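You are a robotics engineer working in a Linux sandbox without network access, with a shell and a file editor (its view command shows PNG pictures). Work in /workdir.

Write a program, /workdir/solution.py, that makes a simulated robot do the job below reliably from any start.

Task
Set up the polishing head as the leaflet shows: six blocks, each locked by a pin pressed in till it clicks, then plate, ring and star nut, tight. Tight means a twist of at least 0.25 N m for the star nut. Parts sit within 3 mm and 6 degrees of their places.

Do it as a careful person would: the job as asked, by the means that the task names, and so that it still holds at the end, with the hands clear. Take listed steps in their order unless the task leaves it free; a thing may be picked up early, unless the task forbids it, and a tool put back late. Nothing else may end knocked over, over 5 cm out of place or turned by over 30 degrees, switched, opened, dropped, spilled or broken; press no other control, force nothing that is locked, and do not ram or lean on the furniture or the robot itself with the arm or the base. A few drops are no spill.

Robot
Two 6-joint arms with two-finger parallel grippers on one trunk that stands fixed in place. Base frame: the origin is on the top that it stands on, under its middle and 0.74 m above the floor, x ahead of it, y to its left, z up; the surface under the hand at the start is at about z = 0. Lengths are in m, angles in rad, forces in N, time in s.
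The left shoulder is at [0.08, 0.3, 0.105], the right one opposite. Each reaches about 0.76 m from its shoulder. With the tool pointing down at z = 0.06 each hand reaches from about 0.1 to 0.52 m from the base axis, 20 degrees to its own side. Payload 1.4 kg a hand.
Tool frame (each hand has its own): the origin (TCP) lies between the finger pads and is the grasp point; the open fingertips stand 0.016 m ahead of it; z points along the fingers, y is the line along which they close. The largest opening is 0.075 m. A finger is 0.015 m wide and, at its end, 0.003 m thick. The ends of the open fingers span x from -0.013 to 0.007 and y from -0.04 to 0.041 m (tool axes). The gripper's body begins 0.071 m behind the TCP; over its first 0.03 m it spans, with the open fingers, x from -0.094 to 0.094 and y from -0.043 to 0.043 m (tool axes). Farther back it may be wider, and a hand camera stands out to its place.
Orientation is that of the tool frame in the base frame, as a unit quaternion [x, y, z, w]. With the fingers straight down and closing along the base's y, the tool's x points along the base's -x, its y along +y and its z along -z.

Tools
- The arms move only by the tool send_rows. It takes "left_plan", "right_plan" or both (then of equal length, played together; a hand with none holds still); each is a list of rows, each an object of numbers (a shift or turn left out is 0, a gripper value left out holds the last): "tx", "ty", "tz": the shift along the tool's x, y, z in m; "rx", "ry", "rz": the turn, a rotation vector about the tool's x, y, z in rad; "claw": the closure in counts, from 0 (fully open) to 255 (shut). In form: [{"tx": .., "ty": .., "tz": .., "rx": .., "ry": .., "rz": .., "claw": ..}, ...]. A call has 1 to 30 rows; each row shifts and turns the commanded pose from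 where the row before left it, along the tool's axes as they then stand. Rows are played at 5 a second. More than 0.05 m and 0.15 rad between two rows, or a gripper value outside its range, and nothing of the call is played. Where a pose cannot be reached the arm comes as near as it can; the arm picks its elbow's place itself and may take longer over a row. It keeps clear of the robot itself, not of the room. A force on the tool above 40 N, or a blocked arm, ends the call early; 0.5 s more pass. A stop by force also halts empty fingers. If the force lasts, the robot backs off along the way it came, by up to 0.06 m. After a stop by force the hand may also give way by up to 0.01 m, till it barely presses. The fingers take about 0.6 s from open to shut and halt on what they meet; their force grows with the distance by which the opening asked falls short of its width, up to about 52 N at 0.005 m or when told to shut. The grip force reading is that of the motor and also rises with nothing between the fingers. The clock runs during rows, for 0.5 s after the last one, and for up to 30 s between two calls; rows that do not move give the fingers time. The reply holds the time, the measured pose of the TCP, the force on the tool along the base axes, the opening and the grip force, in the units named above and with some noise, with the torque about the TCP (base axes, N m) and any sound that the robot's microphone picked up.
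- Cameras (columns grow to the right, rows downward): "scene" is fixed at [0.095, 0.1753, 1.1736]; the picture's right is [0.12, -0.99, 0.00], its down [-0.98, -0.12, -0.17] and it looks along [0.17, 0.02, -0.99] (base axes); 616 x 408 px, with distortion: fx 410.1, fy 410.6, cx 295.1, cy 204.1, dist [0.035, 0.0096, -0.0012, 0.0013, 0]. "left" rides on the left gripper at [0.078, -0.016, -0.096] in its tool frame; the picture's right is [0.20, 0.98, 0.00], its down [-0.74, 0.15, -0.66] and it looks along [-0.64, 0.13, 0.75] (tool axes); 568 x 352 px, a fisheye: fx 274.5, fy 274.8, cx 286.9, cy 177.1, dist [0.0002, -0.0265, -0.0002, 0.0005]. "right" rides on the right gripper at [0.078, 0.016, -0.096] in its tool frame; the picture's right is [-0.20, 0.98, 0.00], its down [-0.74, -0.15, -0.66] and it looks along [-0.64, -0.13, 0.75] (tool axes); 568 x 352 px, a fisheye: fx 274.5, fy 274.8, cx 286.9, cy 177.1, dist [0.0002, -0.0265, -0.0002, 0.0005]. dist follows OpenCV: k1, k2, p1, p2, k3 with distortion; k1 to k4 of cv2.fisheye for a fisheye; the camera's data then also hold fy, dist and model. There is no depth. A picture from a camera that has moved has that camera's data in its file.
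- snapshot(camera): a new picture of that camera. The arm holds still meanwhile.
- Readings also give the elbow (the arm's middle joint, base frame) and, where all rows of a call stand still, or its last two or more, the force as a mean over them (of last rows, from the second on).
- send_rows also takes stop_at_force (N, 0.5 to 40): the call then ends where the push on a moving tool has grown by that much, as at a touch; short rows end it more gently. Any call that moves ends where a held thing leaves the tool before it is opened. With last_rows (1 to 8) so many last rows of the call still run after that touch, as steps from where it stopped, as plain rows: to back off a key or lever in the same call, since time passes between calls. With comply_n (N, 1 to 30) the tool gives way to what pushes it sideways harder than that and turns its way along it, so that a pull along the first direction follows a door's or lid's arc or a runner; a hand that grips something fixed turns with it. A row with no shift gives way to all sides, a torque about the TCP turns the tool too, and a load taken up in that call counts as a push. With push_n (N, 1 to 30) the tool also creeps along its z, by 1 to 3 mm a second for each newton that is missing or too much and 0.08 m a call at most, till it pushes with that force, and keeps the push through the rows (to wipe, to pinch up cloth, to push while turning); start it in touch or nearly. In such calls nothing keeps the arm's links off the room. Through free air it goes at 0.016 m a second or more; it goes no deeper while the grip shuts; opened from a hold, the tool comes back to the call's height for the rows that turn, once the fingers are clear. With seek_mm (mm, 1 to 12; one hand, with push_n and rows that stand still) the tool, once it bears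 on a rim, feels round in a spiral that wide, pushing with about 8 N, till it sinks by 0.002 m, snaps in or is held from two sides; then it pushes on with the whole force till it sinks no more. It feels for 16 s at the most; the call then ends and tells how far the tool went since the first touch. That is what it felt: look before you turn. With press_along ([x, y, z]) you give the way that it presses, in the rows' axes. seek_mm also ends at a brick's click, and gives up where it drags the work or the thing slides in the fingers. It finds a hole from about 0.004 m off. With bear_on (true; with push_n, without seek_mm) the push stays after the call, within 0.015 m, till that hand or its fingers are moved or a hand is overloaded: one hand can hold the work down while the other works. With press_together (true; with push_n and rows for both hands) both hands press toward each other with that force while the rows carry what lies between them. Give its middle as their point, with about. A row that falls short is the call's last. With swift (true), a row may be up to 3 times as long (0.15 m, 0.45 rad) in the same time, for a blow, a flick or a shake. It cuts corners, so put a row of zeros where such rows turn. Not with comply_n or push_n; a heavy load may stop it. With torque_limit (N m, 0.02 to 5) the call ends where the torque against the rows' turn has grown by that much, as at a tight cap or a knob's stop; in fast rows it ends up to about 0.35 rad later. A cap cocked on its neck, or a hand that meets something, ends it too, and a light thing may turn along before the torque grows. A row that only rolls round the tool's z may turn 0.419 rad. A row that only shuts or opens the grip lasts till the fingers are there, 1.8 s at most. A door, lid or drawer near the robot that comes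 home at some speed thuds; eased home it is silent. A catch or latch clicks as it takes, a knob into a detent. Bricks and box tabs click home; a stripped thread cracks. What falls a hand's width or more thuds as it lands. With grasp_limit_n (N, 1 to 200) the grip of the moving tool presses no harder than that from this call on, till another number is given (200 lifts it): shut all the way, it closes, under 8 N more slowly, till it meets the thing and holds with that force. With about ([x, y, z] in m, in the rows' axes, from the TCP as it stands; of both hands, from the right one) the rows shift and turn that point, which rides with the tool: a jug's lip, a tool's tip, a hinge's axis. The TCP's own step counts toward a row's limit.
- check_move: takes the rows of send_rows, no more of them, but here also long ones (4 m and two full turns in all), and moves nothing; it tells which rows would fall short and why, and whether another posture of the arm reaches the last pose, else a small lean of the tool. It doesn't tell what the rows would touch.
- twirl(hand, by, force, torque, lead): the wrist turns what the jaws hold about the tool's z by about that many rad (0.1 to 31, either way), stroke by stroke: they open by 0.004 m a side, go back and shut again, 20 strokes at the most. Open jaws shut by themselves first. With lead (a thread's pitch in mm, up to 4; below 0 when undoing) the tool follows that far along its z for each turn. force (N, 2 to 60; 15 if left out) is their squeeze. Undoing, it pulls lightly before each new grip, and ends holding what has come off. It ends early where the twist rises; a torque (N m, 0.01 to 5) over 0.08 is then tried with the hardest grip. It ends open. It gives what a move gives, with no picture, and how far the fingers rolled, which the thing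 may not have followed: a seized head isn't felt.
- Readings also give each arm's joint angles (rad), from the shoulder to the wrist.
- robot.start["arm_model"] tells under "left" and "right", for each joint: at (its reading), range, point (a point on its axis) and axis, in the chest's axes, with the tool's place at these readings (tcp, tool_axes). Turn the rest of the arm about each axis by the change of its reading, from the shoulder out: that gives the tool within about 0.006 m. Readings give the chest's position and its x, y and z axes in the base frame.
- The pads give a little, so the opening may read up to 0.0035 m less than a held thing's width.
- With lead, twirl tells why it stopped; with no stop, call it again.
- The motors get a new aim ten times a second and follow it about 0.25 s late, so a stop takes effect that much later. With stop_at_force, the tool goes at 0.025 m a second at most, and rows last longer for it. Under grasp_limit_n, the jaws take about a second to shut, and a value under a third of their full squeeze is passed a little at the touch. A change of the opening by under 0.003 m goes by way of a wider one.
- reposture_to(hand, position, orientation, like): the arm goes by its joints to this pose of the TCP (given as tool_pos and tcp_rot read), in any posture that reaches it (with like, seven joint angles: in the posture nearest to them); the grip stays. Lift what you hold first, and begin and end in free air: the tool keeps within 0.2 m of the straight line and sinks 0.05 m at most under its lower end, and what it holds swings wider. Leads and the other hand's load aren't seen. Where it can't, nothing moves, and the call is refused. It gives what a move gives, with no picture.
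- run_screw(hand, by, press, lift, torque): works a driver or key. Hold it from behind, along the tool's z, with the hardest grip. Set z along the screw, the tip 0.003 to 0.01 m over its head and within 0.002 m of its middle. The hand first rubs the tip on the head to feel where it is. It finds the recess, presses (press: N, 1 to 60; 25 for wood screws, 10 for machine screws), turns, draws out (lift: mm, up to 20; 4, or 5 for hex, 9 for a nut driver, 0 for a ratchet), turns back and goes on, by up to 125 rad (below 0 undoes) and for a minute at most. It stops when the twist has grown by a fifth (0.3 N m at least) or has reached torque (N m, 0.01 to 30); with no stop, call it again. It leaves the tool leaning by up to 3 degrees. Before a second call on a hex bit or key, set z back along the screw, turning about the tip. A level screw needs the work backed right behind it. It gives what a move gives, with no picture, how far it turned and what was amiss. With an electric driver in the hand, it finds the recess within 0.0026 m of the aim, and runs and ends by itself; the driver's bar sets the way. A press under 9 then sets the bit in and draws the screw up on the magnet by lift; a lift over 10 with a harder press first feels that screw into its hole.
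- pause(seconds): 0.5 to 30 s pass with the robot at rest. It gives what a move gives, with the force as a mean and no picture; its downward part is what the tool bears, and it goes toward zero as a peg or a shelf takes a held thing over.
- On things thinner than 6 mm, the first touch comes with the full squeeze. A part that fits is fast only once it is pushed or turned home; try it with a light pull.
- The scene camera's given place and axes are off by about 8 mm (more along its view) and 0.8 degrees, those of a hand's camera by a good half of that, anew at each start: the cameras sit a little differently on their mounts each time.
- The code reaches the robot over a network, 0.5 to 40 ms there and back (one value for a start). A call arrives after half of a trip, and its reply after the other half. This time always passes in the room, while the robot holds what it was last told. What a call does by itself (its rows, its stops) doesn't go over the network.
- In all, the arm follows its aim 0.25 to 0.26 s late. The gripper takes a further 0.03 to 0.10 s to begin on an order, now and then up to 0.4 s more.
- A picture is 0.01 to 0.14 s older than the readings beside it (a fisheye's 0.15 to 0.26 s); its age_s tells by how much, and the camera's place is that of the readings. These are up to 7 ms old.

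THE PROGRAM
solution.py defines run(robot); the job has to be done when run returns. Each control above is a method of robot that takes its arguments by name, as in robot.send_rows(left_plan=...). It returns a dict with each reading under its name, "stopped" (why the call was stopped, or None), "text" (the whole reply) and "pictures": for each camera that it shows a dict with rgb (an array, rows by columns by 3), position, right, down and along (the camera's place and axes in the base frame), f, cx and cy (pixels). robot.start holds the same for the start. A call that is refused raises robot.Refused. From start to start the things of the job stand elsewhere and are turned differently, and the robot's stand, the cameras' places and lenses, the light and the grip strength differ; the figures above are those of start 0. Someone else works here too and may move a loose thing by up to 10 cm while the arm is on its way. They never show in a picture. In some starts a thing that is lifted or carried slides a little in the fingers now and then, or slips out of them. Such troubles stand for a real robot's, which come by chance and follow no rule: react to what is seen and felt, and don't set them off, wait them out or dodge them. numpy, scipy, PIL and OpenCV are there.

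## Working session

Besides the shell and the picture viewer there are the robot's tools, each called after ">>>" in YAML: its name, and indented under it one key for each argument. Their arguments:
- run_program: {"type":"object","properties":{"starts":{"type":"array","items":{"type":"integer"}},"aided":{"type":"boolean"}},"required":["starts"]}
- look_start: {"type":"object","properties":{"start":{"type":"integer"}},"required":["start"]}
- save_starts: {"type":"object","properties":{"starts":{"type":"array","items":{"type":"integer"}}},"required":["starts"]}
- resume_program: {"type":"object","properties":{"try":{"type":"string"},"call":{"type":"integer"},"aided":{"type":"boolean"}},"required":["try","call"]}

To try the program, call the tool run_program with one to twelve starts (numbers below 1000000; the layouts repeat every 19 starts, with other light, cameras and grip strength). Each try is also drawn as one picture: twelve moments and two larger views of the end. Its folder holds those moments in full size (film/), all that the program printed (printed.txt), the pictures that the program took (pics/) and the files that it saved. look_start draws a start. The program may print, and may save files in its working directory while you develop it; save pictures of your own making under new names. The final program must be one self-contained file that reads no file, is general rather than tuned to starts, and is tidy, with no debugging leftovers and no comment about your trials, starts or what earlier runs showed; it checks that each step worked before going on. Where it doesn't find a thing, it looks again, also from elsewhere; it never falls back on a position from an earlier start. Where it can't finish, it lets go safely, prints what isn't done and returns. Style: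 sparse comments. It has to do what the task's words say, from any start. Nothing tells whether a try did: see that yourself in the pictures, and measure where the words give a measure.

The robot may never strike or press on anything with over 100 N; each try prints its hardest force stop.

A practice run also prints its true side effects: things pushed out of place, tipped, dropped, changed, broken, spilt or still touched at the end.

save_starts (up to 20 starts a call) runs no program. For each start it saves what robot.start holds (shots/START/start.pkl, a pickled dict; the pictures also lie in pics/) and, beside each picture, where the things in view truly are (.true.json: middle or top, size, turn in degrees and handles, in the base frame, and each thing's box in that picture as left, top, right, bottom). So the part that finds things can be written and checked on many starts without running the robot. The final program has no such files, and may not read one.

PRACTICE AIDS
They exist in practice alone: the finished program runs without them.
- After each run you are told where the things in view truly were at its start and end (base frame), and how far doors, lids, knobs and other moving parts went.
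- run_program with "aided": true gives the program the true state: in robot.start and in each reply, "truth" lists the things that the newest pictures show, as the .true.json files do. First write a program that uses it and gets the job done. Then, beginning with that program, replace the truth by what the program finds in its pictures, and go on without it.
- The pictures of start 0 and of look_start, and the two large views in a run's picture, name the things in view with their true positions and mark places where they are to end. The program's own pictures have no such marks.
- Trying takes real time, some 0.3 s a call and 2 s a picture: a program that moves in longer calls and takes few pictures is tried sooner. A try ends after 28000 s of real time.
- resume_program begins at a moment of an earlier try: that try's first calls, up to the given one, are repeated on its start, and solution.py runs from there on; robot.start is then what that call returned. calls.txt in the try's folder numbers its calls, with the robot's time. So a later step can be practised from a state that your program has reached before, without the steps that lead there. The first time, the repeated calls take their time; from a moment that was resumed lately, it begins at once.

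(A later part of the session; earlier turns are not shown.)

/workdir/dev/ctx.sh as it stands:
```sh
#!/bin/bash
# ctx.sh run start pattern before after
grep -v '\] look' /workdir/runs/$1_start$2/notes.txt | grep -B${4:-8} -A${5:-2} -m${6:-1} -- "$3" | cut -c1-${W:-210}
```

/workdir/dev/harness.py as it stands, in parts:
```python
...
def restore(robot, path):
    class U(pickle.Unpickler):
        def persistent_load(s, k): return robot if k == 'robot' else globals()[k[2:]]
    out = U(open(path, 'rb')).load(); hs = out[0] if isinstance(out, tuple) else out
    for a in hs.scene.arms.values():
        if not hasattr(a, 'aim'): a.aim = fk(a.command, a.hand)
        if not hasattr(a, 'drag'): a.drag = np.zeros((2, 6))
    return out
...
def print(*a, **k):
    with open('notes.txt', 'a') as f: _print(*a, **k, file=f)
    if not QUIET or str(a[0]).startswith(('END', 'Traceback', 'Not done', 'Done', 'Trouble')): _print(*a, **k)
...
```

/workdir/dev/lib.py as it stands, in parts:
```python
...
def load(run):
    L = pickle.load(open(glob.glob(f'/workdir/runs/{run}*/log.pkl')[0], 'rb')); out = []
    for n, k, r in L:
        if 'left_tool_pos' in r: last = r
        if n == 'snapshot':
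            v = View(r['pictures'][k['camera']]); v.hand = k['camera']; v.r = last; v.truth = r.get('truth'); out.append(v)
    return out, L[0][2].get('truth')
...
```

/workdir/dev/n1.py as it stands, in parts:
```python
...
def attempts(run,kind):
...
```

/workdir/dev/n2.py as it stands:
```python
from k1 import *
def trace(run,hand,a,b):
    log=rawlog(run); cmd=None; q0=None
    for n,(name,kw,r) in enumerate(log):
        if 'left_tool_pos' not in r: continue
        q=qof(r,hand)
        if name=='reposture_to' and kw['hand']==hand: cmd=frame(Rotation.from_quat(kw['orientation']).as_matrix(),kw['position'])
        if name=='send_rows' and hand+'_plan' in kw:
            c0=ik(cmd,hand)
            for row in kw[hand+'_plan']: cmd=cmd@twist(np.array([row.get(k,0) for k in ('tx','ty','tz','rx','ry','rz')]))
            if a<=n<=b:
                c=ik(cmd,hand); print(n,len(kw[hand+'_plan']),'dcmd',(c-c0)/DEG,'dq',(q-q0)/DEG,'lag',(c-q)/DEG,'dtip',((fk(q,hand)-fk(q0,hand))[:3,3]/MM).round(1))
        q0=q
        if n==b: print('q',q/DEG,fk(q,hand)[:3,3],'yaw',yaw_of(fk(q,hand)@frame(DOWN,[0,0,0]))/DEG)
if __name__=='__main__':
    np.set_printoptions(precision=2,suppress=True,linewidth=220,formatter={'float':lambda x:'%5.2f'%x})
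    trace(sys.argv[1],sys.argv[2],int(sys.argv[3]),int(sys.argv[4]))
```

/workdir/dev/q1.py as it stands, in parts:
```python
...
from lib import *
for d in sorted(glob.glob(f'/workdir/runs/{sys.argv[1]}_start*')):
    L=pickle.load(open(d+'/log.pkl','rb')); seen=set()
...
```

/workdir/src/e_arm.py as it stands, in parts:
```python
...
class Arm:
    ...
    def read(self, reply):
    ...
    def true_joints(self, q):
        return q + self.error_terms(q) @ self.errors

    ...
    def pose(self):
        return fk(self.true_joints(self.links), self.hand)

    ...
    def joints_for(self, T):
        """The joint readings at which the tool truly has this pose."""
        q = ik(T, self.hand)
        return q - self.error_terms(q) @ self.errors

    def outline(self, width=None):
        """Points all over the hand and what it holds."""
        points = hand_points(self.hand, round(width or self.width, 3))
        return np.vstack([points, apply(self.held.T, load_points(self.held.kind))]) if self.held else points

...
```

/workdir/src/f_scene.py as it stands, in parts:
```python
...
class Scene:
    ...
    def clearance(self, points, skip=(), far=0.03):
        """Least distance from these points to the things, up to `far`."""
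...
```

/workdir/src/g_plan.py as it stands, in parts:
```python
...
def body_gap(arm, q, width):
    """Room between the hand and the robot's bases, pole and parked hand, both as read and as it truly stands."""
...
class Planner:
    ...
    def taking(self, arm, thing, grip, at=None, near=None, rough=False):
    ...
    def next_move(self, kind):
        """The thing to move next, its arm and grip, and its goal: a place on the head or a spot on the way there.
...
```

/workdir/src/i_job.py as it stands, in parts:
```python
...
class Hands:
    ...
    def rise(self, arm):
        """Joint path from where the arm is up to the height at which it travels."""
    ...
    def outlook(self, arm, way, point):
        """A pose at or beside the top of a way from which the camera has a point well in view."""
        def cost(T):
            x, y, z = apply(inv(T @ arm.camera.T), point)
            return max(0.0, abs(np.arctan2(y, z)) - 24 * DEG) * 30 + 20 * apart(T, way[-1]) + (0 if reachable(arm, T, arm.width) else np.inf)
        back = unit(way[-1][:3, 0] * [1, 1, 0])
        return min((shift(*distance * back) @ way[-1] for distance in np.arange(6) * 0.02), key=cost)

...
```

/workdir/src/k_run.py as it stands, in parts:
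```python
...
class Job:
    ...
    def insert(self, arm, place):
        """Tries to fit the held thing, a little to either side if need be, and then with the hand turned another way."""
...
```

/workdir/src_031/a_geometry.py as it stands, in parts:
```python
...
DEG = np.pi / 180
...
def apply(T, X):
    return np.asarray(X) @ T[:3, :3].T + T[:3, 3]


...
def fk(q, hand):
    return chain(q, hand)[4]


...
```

View /workdir/v/a.png

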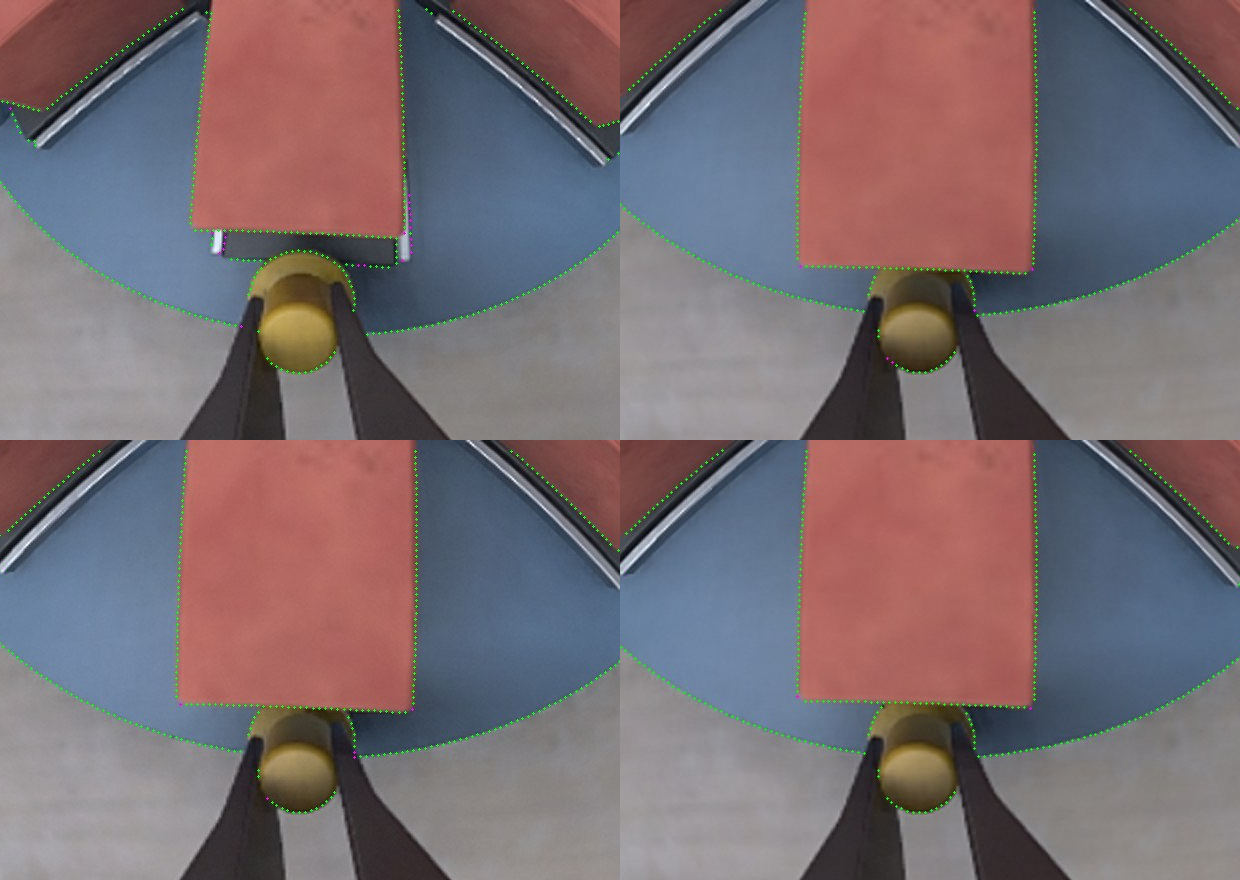

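```bash
cd /workdir/dev && cat > /tmp/a.py <<'EOF'
import sys; sys.path.insert(0,'/workdir/dev')
from n1 import *
for run in ('031','035'):
  A=[a for a in attempts(run,'pin') if 'seen2' in a and 't60' not in a['mv'] and 'tilt 60' not in a['mv']]
  ok=np.array([[np.hypot(*a['seen2'][:2]),a['seen2'][2],a['down'][2],a['seen2'][2]-a['down'][2]] for a in A if a['ok']])
  print(run,len(ok),'ok: lateral, z, down, drop percentiles'); print(np.percentile(ok,[0,5,50,95,100],axis=0))
  print(' '.join('[%s %.1f %.1f %.1f]'%(a['s'],np.hypot(*a['seen2'][:2]),a['seen2'][2],a['down'][2]) for a in A if not a['ok']))
EOF
python3 /tmp/a.py; cd ..; awk '/MOVE pin 271/{f=1} f' runs/035_start2/notes.txt | cut -c1-150 | head -42
```

```text
031 62 ok: lateral, z, down, drop percentiles
[[ 0.2 -4.6 -3.  -4.5]
 [ 0.4 -4.1 -2.1 -3.4]
 [ 1.2 -3.1 -0.8 -2.6]
 [ 2.  -2.2  0.3 -0.6]
 [ 2.4 -2.   1.1 -0.2]]
[0 3.3 -0.8 -0.8] [0 3.2 -0.9 0.4] [0 4.1 -0.9 0.6] [3 4.0 -0.7 1.0] [3 13.4 -10.0 -0.7] [3 2.7 -1.3 -0.9] [3 2.4 -1.4 -1.8] [3 3.7 -1.3 -1.0] [3 1.5 -3.6 -0.0] [3 1.5 -3.5 0.4] [3 1.6 -3.6 -0.3] [3 1.7 -3.5 -0.5] [3 1.7 -3.5 -1.3] [3 1.3 -0.8 -0.0] [3 6.6 -0.4 -0.0] [3 1.3 -3.2 -0.4] [3 1.3 -3.1 -0.3] [3 1.3 -3.2 -0.1] [3 1.3 -3.1 -0.0] [4 0.9 -3.2 0.3] [4 1.1 -3.4 0.7] [4 4.4 -0.6 -0.6] [4 1.1 -3.0 0.5] [4 2.6 -0.6 -0.7] [4 2.9 -0.6 0.1] [4 4.1 -0.8 -0.0] [4 1.5 -1.0 -0.5] [4 2.7 -0.9 -0.5] [4 2.3 -1.2 0.2] [4 4.5 -1.2 -0.2] [4 2.1 -1.0 -0.7] [4 3.5 -0.7 0.1] [4 4.0 -1.4 -0.7] [4 4.6 -1.3 -0.3] [4 3.8 -1.3 -0.7] [4 0.5 -2.3 -0.7] [4 0.5 -1.9 1.8] [4 0.7 -3.0 -0.7] [4 0.6 -3.0 0.0] [4 2.7 0.0 0.7] [4 0.4 -2.7 0.8] [5 7.8 -0.9 -1.2] [5 3.5 -1.1 -0.8] [5 6.5 -1.3 -1.3] [5 1.0 -1.2 -0.4] [6 0.7 -2.0 0.3] [6 0.6 -2.0 -0.9] [6 0.4 -1.9 -0.3] [6 0.4 -1.6 1.8] [7 12.1 -10.2 -1.5] [7 1.9 -0.9 -0.5] [7 2.5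 -0.7 -0.7] [8 1.8 -1.2 0.0] [8 2.5 -1.2 -0.7] [8 9.4 -1.0 -1.1] [8 3.1 -0.5 -0.4] [9 2.4 -0.4 0.2] [9 3.5 -0.5 0.0] [10 1.0 -3.0 -0.7] [10 0.9 -3.4 -1.0] [10 0.9 -3.2 -0.2] [10 0.8 -2.7 0.6] [10 0.7 -1.5 1.5] [10 0.6 -1.7 2.2] [10 0.8 -3.1 -0.4] [10 1.6 -1.7 1.1] [11 4.8 -1.4 -2.2] [11 5.4 -1.7 -2.4] [11 5.0 -1.8 -0.4] [11 5.2 -2.0 -1.7] [11 1.4 -0.4 -1.1] [11 2.4 -0.6 -0.4] [11 3.2 -0.3 -1.1] [11 1.9 -0.6 -0.5] [11 3.3 -0.8 -0.3] [11 2.0 -0.6 0.5] [11 3.5 -0.8 0.7] [11 2.4 -0.7 0.6] [11 1.4 -2.7 -0.7] [11 0.9 -2.5 -1.9]
035 58 ok: lateral, z, down, drop percentiles
[[ 0.2 -5.4 -2.4 -3.7]
 [ 0.5 -4.4 -1.9 -3.6]
 [ 1.1 -3.2 -0.8 -2.4]
 [ 2.  -2.3  0.9 -1.8]
 [ 2.5 -2.1  1.4 -0.4]]
[2 1.4 -3.1 -0.7] [2 22.4 -10.7 0.2] [2 8.6 -1.0 -0.1] [12 0.9 -1.1 1.2] [12 0.9 -1.0 1.4] [12 1.0 -0.5 2.2] [12 1.0 0.1 2.0]
MOVE pin 271 414.9 [ 0.34 -0.36  0.  ] right 0 tilt 22 0.0178
  [276] look right 0.6s he0:0.80/1 ho6:1.00/1 pi10:0.78/1 pi9:0.86/1 pi7:0.88/1 nu13:0.90/1 pl12:1.00/0 bl3:0.75/0 ri14:0.46/0!
  [282] look right 0.5s ho6:1.00/1 pi9:0.80/1 pi10:0.76/1 pi7:0.86/1 nu13:0.96/1 pl12:0.98/1 ri14:0.69/0
   grip miss [ 0.4  0.2 -0.4  0.1 -0.2  0. ] gap 12.0
   width 0.0165
  [287] look right 0.5s he0:0.98/1 pi7:0.77/1 bl5:1.00/2 bl3:1.00/0
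  [292] look right 0.5s he0:0.98/1 bl15:0.97/1 bl5:0.94/2 bl3:0.95/1 pi7:0.00/0! pi16:0.00/0!
     hover 465.8 [ 1.4  7.3 11.2 -0.6 -0.1 -0.1]
  [294] look right 0.5s he0:0.76/1 bl5:0.98/3 bl3:0.96/1 bl15:0.95/1
     seen 468.9 [-5.1 -1.4  4.8 -0.3 12.9  0.4]
     settled 470.8 [-2.6 -0.2  4.1 -0.  12.7  0.1]
     down 472.3 [-2.5 -0.2 -0.7 -0.4 12.6 -0. ]
     slid 473.7 [ 0.4  2.3 -1.4  0.5 13.2  0.2]
     upright 476.4 [-1.   1.1 -2.5  0.2 -0.2  0.1]
  [299] look right 0.5s he0:0.97/1 bl15:0.95/1 bl5:0.90/2 bl3:0.92/1
     seen 476.4 [-0.   1.4 -3.1  0.1 -0.  -0.1]
  [301] look right 0.4s he0:0.98/1 bl15:0.89/1 bl5:0.88/1 bl3:0.93/1
     lowered 478.6 [-0.1  1.4 -4.3  0.7  0.2 -0.1]
     pressed 10 481.9 [ 0.7  1.3 -6.1  1.8  0.5 -0.2]
     pressed 18 484.9 [ 0.1  2.3 -6.1  3.9  1.2 -0.2]
     pressed 28 487.8 [-1.6  4.7 -5.   7.   1.9 -0.1]
  [310] look right 0.4s he0:1.00/0 pi7:0.65/1 bl5:1.00/2 bl3:0.97/1
  [315] look right 0.4s he0:0.98/0 bl15:0.97/1 bl5:0.86/1 bl3:0.97/1 pi7:0.00/0! pi16:0.00/0!
     hover 496.8 [ 0.2  6.9 12.6 -0.2 -0.1 -0. ]
  [317] look right 0.4s he0:0.85/1 bl5:0.99/1 bl3:0.94/1 bl15:0.97/2
     seen 499.8 [-3.5 -1.3  3.9 -0.1 12.7 -0.1]
     settled 505.7 [-4.2 -1.4  5.  -0.1 12.9 -0.1]
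     down 507.3 [-3.9 -1.2  0.2 -0.5 12.7 -0.3]
     slid 508.8 [-0.5  0.3  0.4 -0.  13.4  0.2]
     slid 510.0 [ 8.2  0.8  0.4  0.2 12.5 -0.5]
     upright 512.8 [ 21.2  -2.5 -10.7  -1.4  -3.6  -1. ]
  [326] look right 0.6s he0:0.98/1 bl5:0.95/2 bl15:1.00/2 bl3:0.99/2 pi16:0.00/0!
     seen 512.8 [ 22.3  -2.2 -10.7  -1.4  -3.6  -1.1]
  [329] look right 0.4s he0:0.98/0 pi7:0.66/0 bl5:1.00/2 bl3:0.97/1
  [334] look right 0.5s he0:0.99/0 bl15:0.97/0 bl5:0.85/1 bl3:0.98/1 pi7:0.00/0! pi16:0.00/0!
     hover 521.3 [-0.2  6.6 12.1 -0.5 -0.2  0. ]
  [336] look right 0.5s he0:0.97/1 bl5:0.96/1 bl3:0.96/1 bl15:0.97/1
     seen 524.4 [-3.7  1.1  5.2 -0.1 12.8 -0.1]
     settled 529.0 [-3.5  2.1  5.8  0.3 12.8 -0.1]
     down 530.5 [-3.  -0.3 -0.1 -0.7 12.9 -0.3]
     slid 531.9 [-1.5  0.6  0.   0.1 13.8  0.2]
     slid 533.0 [ 2.3  1.  -0.6  0.1 13.1 -0.1]
```

```bash
cd /workdir && cat > dev/crop.py <<'EOF'
"""crop.py run size cols n:x,y ...  (x, y in the doubled picture; raw picture with r prefix)"""
import sys,cv2,numpy as np,glob,pickle
d=glob.glob(f'/workdir/runs/{sys.argv[1]}')[0]; S=int(sys.argv[2]); C=int(sys.argv[3]); ims=[]
for a in sys.argv[4:]:
    n,_,xy=a.partition(':'); im=cv2.imread(f'{d}/fit_{int(n):04d}.jpg')
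    if xy:
        x,y=map(int,xy.split(',')); im=cv2.copyMakeBorder(im,S,S,S,S,0)[y+S//2:y+S//2+S,x+S//2:x+S//2+S]; im=cv2.resize(im,(1200//C,1200//C),interpolation=cv2.INTER_CUBIC)
    else: im=cv2.resize(im,(1200//C,1200//C*352//568),interpolation=cv2.INTER_AREA)
    cv2.putText(im,n,(5,18),0,.6,(255,255,255),2); ims.append(im)
while len(ims)%C: ims.append(ims[0]*0)
cv2.imwrite('/workdir/v/a.png',np.vstack([np.hstack(ims[i:i+C]) for i in range(0,len(ims),C)]))
EOF
python3 dev/crop.py 035_start0 0 2 306 319 336 341 348 364; cd dev; python3 n2.py 035_start0 right 306 318
```

```text
308 12 dcmd [ 2.14 11.32  9.00 -12.77 -3.07 -1.82] dq [ 1.72  9.00  9.22 -11.80 -1.66 -2.29] lag [ 0.17  1.07  0.70 -0.63 -0.48 -0.32] dtip [-2.20  4.40 -84.10]
310 6 dcmd [-0.94  1.70  2.43 -4.15 -0.04  1.51] dq [-0.63  1.78  2.46 -4.07 -0.11  0.69] lag [-0.14  0.99  0.67 -0.71 -0.41  0.50] dtip [ 1.00 -3.40 -20.50]
311 4 dcmd [ 1.00 -1.14 -2.02 -0.56 -1.01 -1.39] dq [ 0.63 -0.11 -0.69 -0.40 -1.09 -0.29] lag [ 0.22 -0.03 -0.67 -0.87 -0.33 -0.60] dtip [ 3.90  1.20 -0.00]
312 6 dcmd [ 0.51 -1.09  3.74 -4.19 -2.22 -1.38] dq [ 0.29 -0.69  2.01 -2.81 -1.15 -1.32] lag [ 0.45 -0.43  1.07 -2.25 -1.40 -0.65] dtip [ 0.30 -1.00 -7.90]
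313 1 dcmd [-0.24 -0.50 -0.35  1.61  1.32  0.17] dq [ 0.00 -0.11  0.11  0.11  0.11  0.00] lag [ 0.21 -0.82  0.60 -0.75 -0.20 -0.49] dtip [-0.90  0.10  0.50]
314 2 dcmd [ 0.00  0.00  0.00  0.00  0.00  0.00] dq [-0.11  0.00  0.00  0.00  0.00  0.00] lag [ 0.32 -0.82  0.60 -0.75 -0.20 -0.49] dtip [ 0.30 -0.50  0.00]
316 30 dcmd [11.61 -58.42 21.28 -7.46 -10.84 58.35] dq [11.23 -58.56 20.97 -7.22 -10.08 57.41] lag [ 0.70 -0.68  0.90 -1.00 -0.95  0.45] dtip [-65.40 -47.00 116.40]
318 2 dcmd [ 0.00  0.00  0.00  0.00  0.00  0.00] dq [ 0.00 -0.11  0.00 -0.11  0.00  0.11] lag [ 0.70 -0.56  0.90 -0.89 -0.95  0.33] dtip [ 0.40  0.10  0.50]
q [25.21 -34.49 125.59 59.59  5.60 11.92] [ 0.23 -0.21  0.15] yaw 38.59416370987486
```

View /workdir/v/a.png

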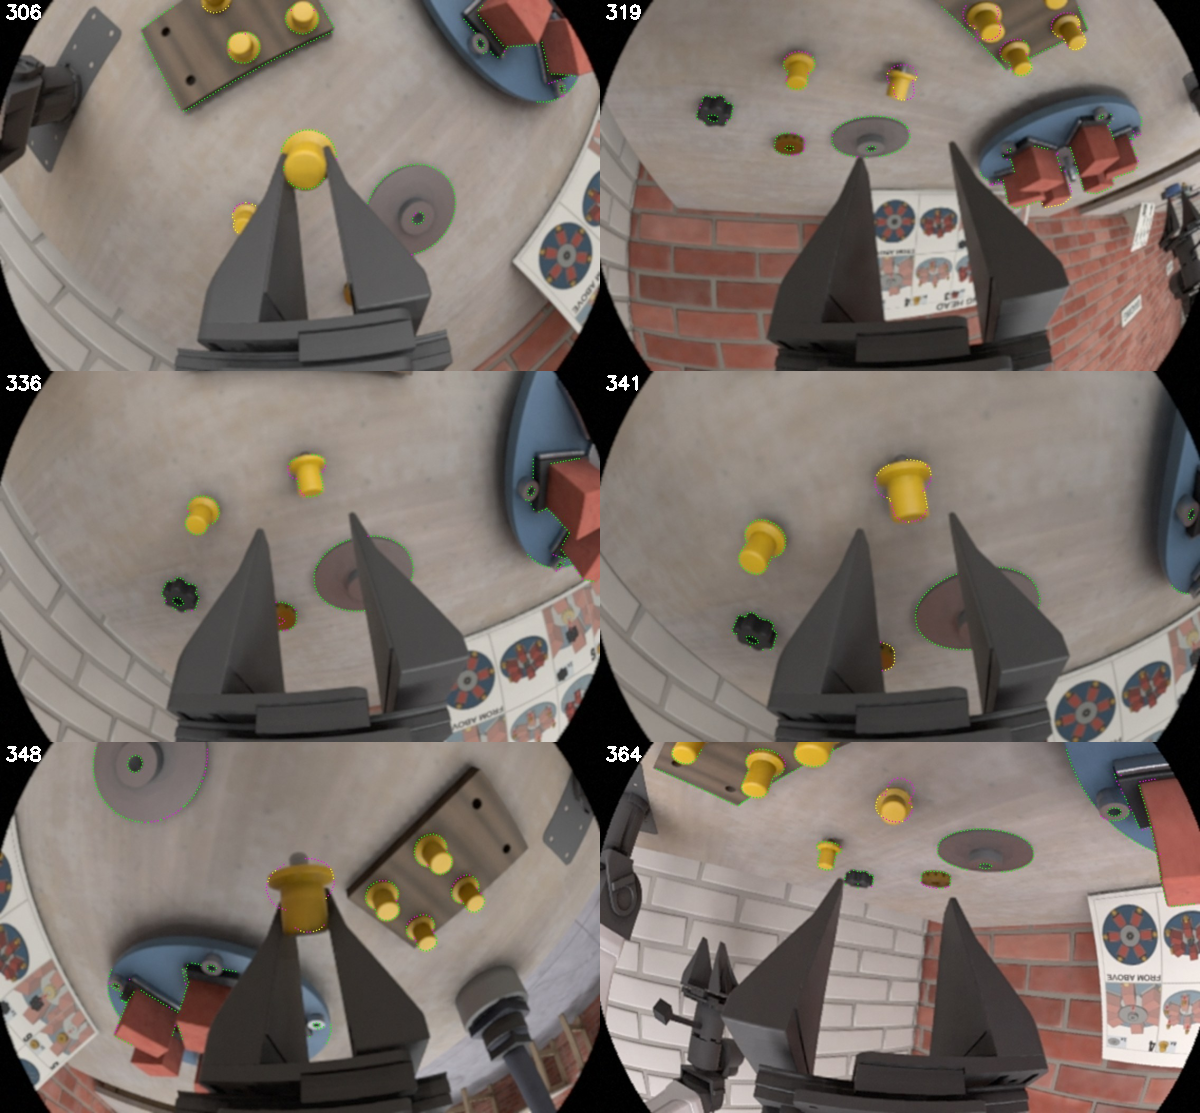

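```bash
cd /workdir && cat > dev/st.py <<'EOF'
import sys, os, glob, pickle, time
import numpy as np, cv2
src = ''.join(open(f).read() + '\n\n' for f in sorted(glob.glob('/workdir/src/[a-z]_*.py')))
src = ''.join(l for l in src.splitlines(True) if 'self.last' not in l) + 'RESUME=None\n' + open('/workdir/dev/harness.py').read() + open('/workdir/dev/common.py').read()
open('/tmp/st_src.py','w').write(src); exec(compile(src, '/tmp/st_src.py', 'exec')); print = _print
def state(run, n): return restore(SimpleNamespace(n=n, t=0), f'/workdir/runs/{run}/state_{n}.pkl')
EOF
cat > /tmp/a.py <<'EOF'
exec(open('/workdir/dev/st.py').read())
def probe(job,arm,start,goal):
    moving=arm.outline(); middle=(start+goal)/2
    print('start',start/DEG,'goal',goal/DEG, fk(goal,arm.hand)[:3,3])
    detours = [[]] + [[np.r_[q[0], lift, elbow, np.pi - lift - elbow - 0.3, q[4:]] for q in via] for via in ([middle], [start, goal]) for lift, elbow in ((0.15, 1.5), (0.0, 1.35))]
    for d in detours:
        c=[start]+d+[goal]; P=[a+(b-a)*s for a,b in zip(c,c[1:]) for s in np.linspace(0,1,12)]
        G=np.array([(job.scene.clearance(apply(fk(arm.true_joints(q),arm.hand),moving),[arm.held],.015),body_gap(arm,q,arm.width)+.012) for q in P])*1000
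        print(G[:,0].min().round(1),G[:,1].round().astype(int))
for run,n in (('035_start17',507),('035_start4',397)):
    job=state(run,n); job.planner.barred.clear(); m=job.planner.next_move('pin'); arm=m.arm; print(run,arm.hand,arm.width,m.thing.pose[:3,3])
    s=job.planner.taking(arm,m.thing,m.grip); print('stance width',s.width,[round(body_gap(arm,arm.joints_for(T),s.width)*1000,1) for T in s.way],[round(body_gap(arm,arm.joints_for(T),arm.width)*1000,1) for T in s.way])
    T=job.hands.outlook(arm,s.way,m.thing.pose[:3,3]); p=job.hands.rise(arm)
    probe(job,arm,p[-1] if p else arm.q,arm.joints_for(T))
EOF
python3 /tmp/a.py; dev/ctx.sh 035 14 "no clear way" 8 3; awk '/MOVE ring/{f=1} f' runs/035_start13/notes.txt | cut -c1-190 | head -30
```

```text
035_start17 left 0.0254 [ 0.08 -0.1  -0.  ]
stance width 0.044 [np.float64(26.5), np.float64(26.4), np.float64(26.7), np.float64(26.6), np.float64(34.6), np.float64(47.0), np.float64(46.9), np.float64(46.8), np.float64(45.6), np.float64(42.0), np.float64(38.4)] [np.float64(33.5), np.float64(33.4), np.float64(34.2), np.float64(34.1), np.float64(41.9), np.float64(49.2), np.float64(49.1), np.float64(49.0), np.float64(45.6), np.float64(42.0), np.float64(38.4)]
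start [-59.87 -10.03 100.21  82.1    0.01  -0.17] goal [-75.88  29.5   63.53  85.14 -12.55  77.25] [ 0.08 -0.1   0.15]
15.0 [115 103  88  76  51  22  -5 -16 -13  -1  23  50]
15.0 [115 109 102  94  88  83  70  55  39  25  13   5   5   0  -4  -4  -3  -3  -1   6  15  26  38  50]
15.0 [115 110 103  96  89  82  76  70  60  49  37  25  25   8  -8 -22 -25 -23 -20 -13   1  17  33  50]
15.0 [115 115 115 115 115 115 116 117 120 122 126 127 127 103  79  55  34  14  -2 -14 -19 -27 -25 -12 -12  -6   0   6  12  17  23  29  34  40  45  50]
15.0 [115 115 115 115 115 115 115 115 115 115 115 115 115 102  89  73  53  34  16  -2 -18 -33 -37 -38 -38 -37 -38 -36 -24 -12  -2   9  20  31  41  50]
035_start4 right 0.0259 [ 0.08 -0.07 -0.  ]
stance width 0.044 [np.float64(3.9), np.float64(4.5), np.float64(7.3), np.float64(7.3), np.float64(8.0), np.float64(16.6), np.float64(16.6), np.float64(16.6), np.float64(16.6), np.float64(16.6), np.float64(20.9)] [np.float64(10.9), np.float64(12.9), np.float64(15.9), np.float64(15.9), np.float64(16.6), np.float64(16.6), np.float64(16.6), np.float64(16.6), np.float64(16.6), np.float64(16.6), np.float64(21.5)]
start [  33.4    37.59   56.89   85.03   14.03 -100.78] goal [ 69.2    0.87 102.16  85.4   10.78 -42.38] [ 0.08 -0.08  0.15]
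15.0 [112 112 112 112 153 113  77  46  21   4  12  33]
15.0 [112 112 112 112 112 112 112 112 112 129 110  91  91  76  61  46  34  21  10   4   6  12  23  33]
15.0 [112 112 112 112 112 112 112 141 116  93  72  54  54  46  37  28  19  13   9   9  11  18  26  33]
15.0 [112 112 112 112 112 112 112 112 112 112 112 112 112 112 112 112 126 102  80  61  43  24   6 -10 -10 -11 -10  -8  -6  -2   4  10  16  22  27  33]
15.0 [112 112 112 112 112 112 112 112 112 112 112 112 112 156 131 106  84  63  46  29  13   6   5  12  12  13  14  15  17  18  20  22  25  27  30  33]
     pressed 10 666.6 [ 1.2  0.  -7.2 -0.1 -0.1  0.3]
  [422] send_rows: heard: snap
     pressed 18 669.6 [  1.4  -0.1 -10.4  -0.7  -0.3   0.2]
   seated pin [ 1.2 -0.4 -1.4 -0.3  2.  71.9] (True, 20)
CHECKPOINT 428  t=673.9
MOVE pin 428 673.9 [ 0.1  -0.03  0.  ] left 3 tilt 12 0.0178
   grip miss [-0.  -1.1 -0.7  0.5  0.1 -0.3] gap 12.0
   width 0.0166
Trouble: no clear way for the left arm.
CHECKPOINT 442  t=700.9
MOVE pin 454 720.2 [0.34 0.38 0.  ] left 3 tilt 8 0.0178
   grip miss [ 0.3 -0.7  0.4 -0.3 -0.1  0. ] gap 12.0
MOVE ring 556 822.8 [ 0.42 -0.09  0.  ] left 0 tilt 22 0.04
  [559] look left 0.2s ho1:1.00/1 nu13:0.78/1 ri16:0.89/2
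  [565] look left 0.1s ho1:0.91/1 ri16:0.72/2
   grip miss [ 0.   0.3  0.9  0.  -0.   0. ] gap 12.0
   width 0.0386
  [574] look left 0.9s he0:0.91/0 ri16:0.89/1 bl14:1.00/0 bl15:1.00/1 pl5:0.95/1 bl7:0.94/1 bl9:0.85/0 pi4:1.00/0 pi3:0.95/0 bl6:0.98/0 bl8:0.97/0 ho1:1.00/0
  [579] look left 0.6s he0:1.00/0 ri16:0.87/0 bl14:1.00/1 bl15:1.00/1 pl5:0.93/1 bl7:0.89/1 bl9:0.86/0 pi4:0.95/0 pi3:0.94/0 bl6:0.93/0 bl8:0.97/0 ho1:1.00/0
     hover 852.0 [ 0.1  0.3 11.8  0.1 -0.4 -0.1]
  [581] look left 0.9s he0:0.98/1 ri16:0.92/0 bl14:1.00/0 bl15:0.99/0 pl5:0.80/1 bl7:0.93/1 bl9:0.77/1 pi4:1.00/0 bl6:1.00/1 bl8:0.98/1 ho1:1.00/0
     seen 855.0 [ -2.9  -0.4   6.1  -0.  -11.7   0. ]
     settled 855.0 [ -2.9  -0.4   6.1  -0.  -11.7   0. ]
     down 857.5 [ -2.7  -0.3   0.9   0.  -13.7   0. ]
     slid 858.8 [  1.    1.2  -4.4   0.3 -12.1  -0.1]
     upright 861.5 [ 1.6  0.3 -8.   0.1 -1.   0.2]
  [585] look left 0.8s he0:0.95/1 bl14:0.97/1 bl15:0.94/1 ri16:0.87/0 pl5:0.96/1 bl7:0.80/1 bl9:0.89/0 pi4:0.95/0 pi3:1.00/0 bl6:0.87/0 bl8:1.00/0 ho1:1.00/0
     seen 861.5 [ 1.9  0.3 -8.8  0.  -0.9  0.1]
  [587] look left 0.6s he0:0.98/1 bl14:0.95/1 bl15:0.96/1 ri16:0.81/0 pl5:0.96/1 bl7:0.78/0 bl9:0.83/1 pi4:1.00/0 pi3:1.00/0 bl6:0.81/0 bl8:0.95/0 ho1:1.00/0
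     lowered 864.1 [  1.8   0.2 -17.   -0.1   0.1  -0. ]
  [592] look left 0.6s he0:0.97/0 bl14:1.00/0 bl15:1.00/1 ri16:0.77/1 pl5:0.91/1 bl7:0.91/1 bl9:0.84/0 pi4:1.00/0 pi3:0.94/0 bl6:0.97/1 bl8:0.97/0 ho1:1.00/0
   seated ring [-1.9  0.9  2.4  0.2  0.5 12. ] (True, 77)
Trouble: the ring does not sit in its place.
CHECKPOINT 592  t=869.2
MOVE ring 592 869.2 [0.3  0.26 0.06] left 0 tilt 8 0.04
  [595] look left 0.6s he0:0.96/1 ri16:0.78/1 bl14:1.00/1 bl15:1.00/1 pl5:0.98/1 bl7:0.96/0 bl9:0.85/1 pi4:1.00/0 pi3:1.00/0 bl6:0.98/1 bl8:0.98/1 ho1:1.00/0
  [601] look left 0.9s he0:0.88/1 ri16:0.79/0 bl14:1.00/0 bl15:0.96/0 pl5:0.89/1 bl7:0.91/0 bl9:0.81/0 pi4:0.95/0 pi3:1.00/0 bl6:1.00/1 bl8:0.95/0 ho1:1.00/0
   grip miss [-0.1  0.6  0.1  0.3  0.3  0. ] gap 9.6
   width 0.0387
  [606] look left 0.8s he0:0.97/1 ri16:0.81/0 bl14:1.00/0 bl15:1.00/1 pl5:1.00/1 bl7:0.95/1 bl9:0.81/0 pi4:1.00/0 pi3:1.00/0 bl6:1.00/0 bl8:1.00/0 ho1:1.00/0
  [611] look left 0.9s he0:0.98/1 ri16:0.85/0 bl14:1.00/0 bl15:1.00/0 pl5:0.83/1 bl7:0.94/0 bl9:0.77/1 pi4:0.95/0 pi3:0.94/0 bl6:0.93/0 bl8:0.97/0 ho1:1.00/0
     hover 888.9 [ 0.1  0.2 13.1  0.1  0.  -0. ]
```

```bash
cd /workdir && for s in 1 2 4 6 12 13 14 15 16 17 18; do awk '/MOVE pin/{t=$(NF-1)} /lowered/{if(t!="")l=$0} /pressed/{p=$0; n=$2} /seated pin/{sub(/.*\[/,"",p); sub(/.*\[/,"",l); print n, "t"t, "["l, "["p}' runs/035_start$s/notes.txt; done | sort | awk '{c[$1]++; if ($1==28 || c[$1]<=7) print} END {for (k in c) print k, c[k]}'; cd dev; python3 n2.py 035_start2 right 300 308; python3 - <<'EOF'
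import pickle
L=pickle.load(open('/workdir/runs/035_start2/log.pkl','rb'))
for n in range(300,308):
    r=L[n][2]; print(n,L[n][0],r.get('right_ft_force'),r.get('right_mean force'),r.get('right_torque'),r.get('right_tool_pos'),r.get('right_grip_width'),r.get('right_joint angles'))
EOF
```

```text
10 t0 [-0.  -0.2 -3.4  0.1  0.1 -0.1] [ 0.1  0.4 -8.8  0.1  0.3 -0.1]
10 t12 [ 0.3  0.2 -3.8  0.2  0.  -0.3] [  0.6   0.1 -10.5   0.1   0.1  -0.3]
10 t12 [ 0.5 -0.3 -4.7  0.   0.1 -0.4] [ 0.6 -0.4 -9.2  0.1  0.2 -0.4]
10 t12 [ 0.5 -0.4 -3.6  0.2 -0.3  0.1] [-0.1 -0.  -8.5  0.1  1.  -0.4]
10 t12 [ 0.6 -0.4 -5.   0.1 -0.3  0. ] [ 0.8 -1.1 -9.7  0.1 -0.  -0.1]
10 t12 [ 0.9 -0.3 -5.  -0.2 -0.1 -0.1] [ 0.9 -0.5 -9.9 -0.2  0.  -0.2]
10 t12 [ 1.4  0.8 -6.9  0.3 -0.6  0.2] [  1.1   0.8 -11.7   0.3  -0.4   0.4]
18 t0 [ 1.  -0.4 -5.1  0.  -0.1  0.1] [ 0.5 -0.1 -9.4  0.9 -0.1  0.2]
18 t0 [ 1.1  0.1 -4.8  0.3 -0.2  0.3] [ 0.7  0.7 -9.6  1.6  0.2  0.1]
18 t0 [ 1.2 -0.7 -4.7  0.2 -0.1 -0.3] [  1.4  -0.9 -10.    1.4   0.1  -0.4]
18 t0 [ 1.5  0.3 -5.  -0.3 -0.2  0.1] [  1.2   0.4 -10.2  -1.1  -0.6   0.2]
18 t0 [ 1.7  0.3 -5.4  0.1 -0.4 -0. ] [  2.2   0.5 -10.2  -0.9   0.4   0.3]
18 t0 [ 1.8  0.2 -6.   0.1 -0.4  0.4] [  1.6  -0.  -11.1  -0.7  -0.3   0.5]
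18 t0 [ 2.4  0.6 -6.4 -0.1 -0.3  0. ] [  1.7   0.2 -11.4  -2.7   0.    0.4]
10 13
18 45
300 5 dcmd [ 0.39 -3.08  3.52 -3.61  2.09 -0.09] dq [ 0.11 -1.09  2.12 -1.89  0.23  0.00] lag [ 0.29 -0.10  1.41  0.20  0.27 -0.35] dtip [-1.30  1.10 -0.60]
302 8 dcmd [ 0.00  0.00  0.00  0.00  0.00  0.00] dq [ 0.00 -1.55  3.21 -2.81 -0.11  0.00] lag [ 0.29  1.45 -1.79  3.01  0.39 -0.35] dtip [-0.30 -0.80 -1.80]
304 8 dcmd [ 0.00  0.00  0.00  0.00  0.00  0.00] dq [ 0.11 -2.29  4.70 -4.41 -0.11 -0.11] lag [ 0.00  2.29 -4.70  4.41  0.11  0.11] dtip [-0.80  0.20 -2.10]
306 8 dcmd [ 0.00  0.00  0.00  0.00  0.00  0.00] dq [ 0.11 -2.52  5.27 -5.56 -0.29  0.00] lag [ 0.00  2.69 -5.27  5.56  0.17 -0.11] dtip [ 0.60  0.80 -2.00]
300 send_rows [5.0, 4.9, 5.4] [5.42, 4.56, 5.19] [-0.03, 0.06, -0.02] [0.4052, 0.0496, 0.0751] 0.0163 [0.798, 0.688, 0.0, 1.103, 0.967, 1.677, 0.347]
301 snapshot None None None None None None
302 send_rows [3.0, 3.0, 9.3] [4.32, 3.63, 7.49] [-0.08, 0.05, -0.02] [0.4049, 0.0494, 0.073] 0.0163 [0.798, 0.661, 0.0, 1.159, 0.918, 1.679, 0.347]
303 reposture_to [0.4, 0.2, -0.1] None [-0.06, -0.01, 0.0] [0.4055, 0.049, 0.0739] 0.0163 [0.796, 0.661, 0.0, 1.159, 0.918, 1.679, 0.347]
304 send_rows [2.4, 1.4, 15.1] [2.53, 2.08, 9.65] [-0.62, 0.7, -0.04] [0.4048, 0.0489, 0.0714] 0.0163 [0.798, 0.621, 0.0, 1.241, 0.841, 1.681, 0.349]
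305 reposture_to [1.4, 1.5, 2.0] None [-0.27, 0.36, -0.01] [0.4053, 0.0484, 0.0726] 0.0163 [0.796, 0.618, 0.0, 1.241, 0.841, 1.679, 0.347]
306 send_rows [-0.2, -0.5, 18.4] [2.35, 2.34, 11.47] [-0.72, 0.71, -0.02] [0.4057, 0.0494, 0.0712] 0.0162 [0.798, 0.574, 0.0, 1.333, 0.744, 1.684, 0.347]
307 reposture_to [-1.8, -2.4, 0.1] None [-0.22, 0.24, 0.0] [0.4064, 0.0486, 0.0728] 0.0163 [0.798, 0.567, 0.0, 1.337, 0.742, 1.684, 0.346]
```

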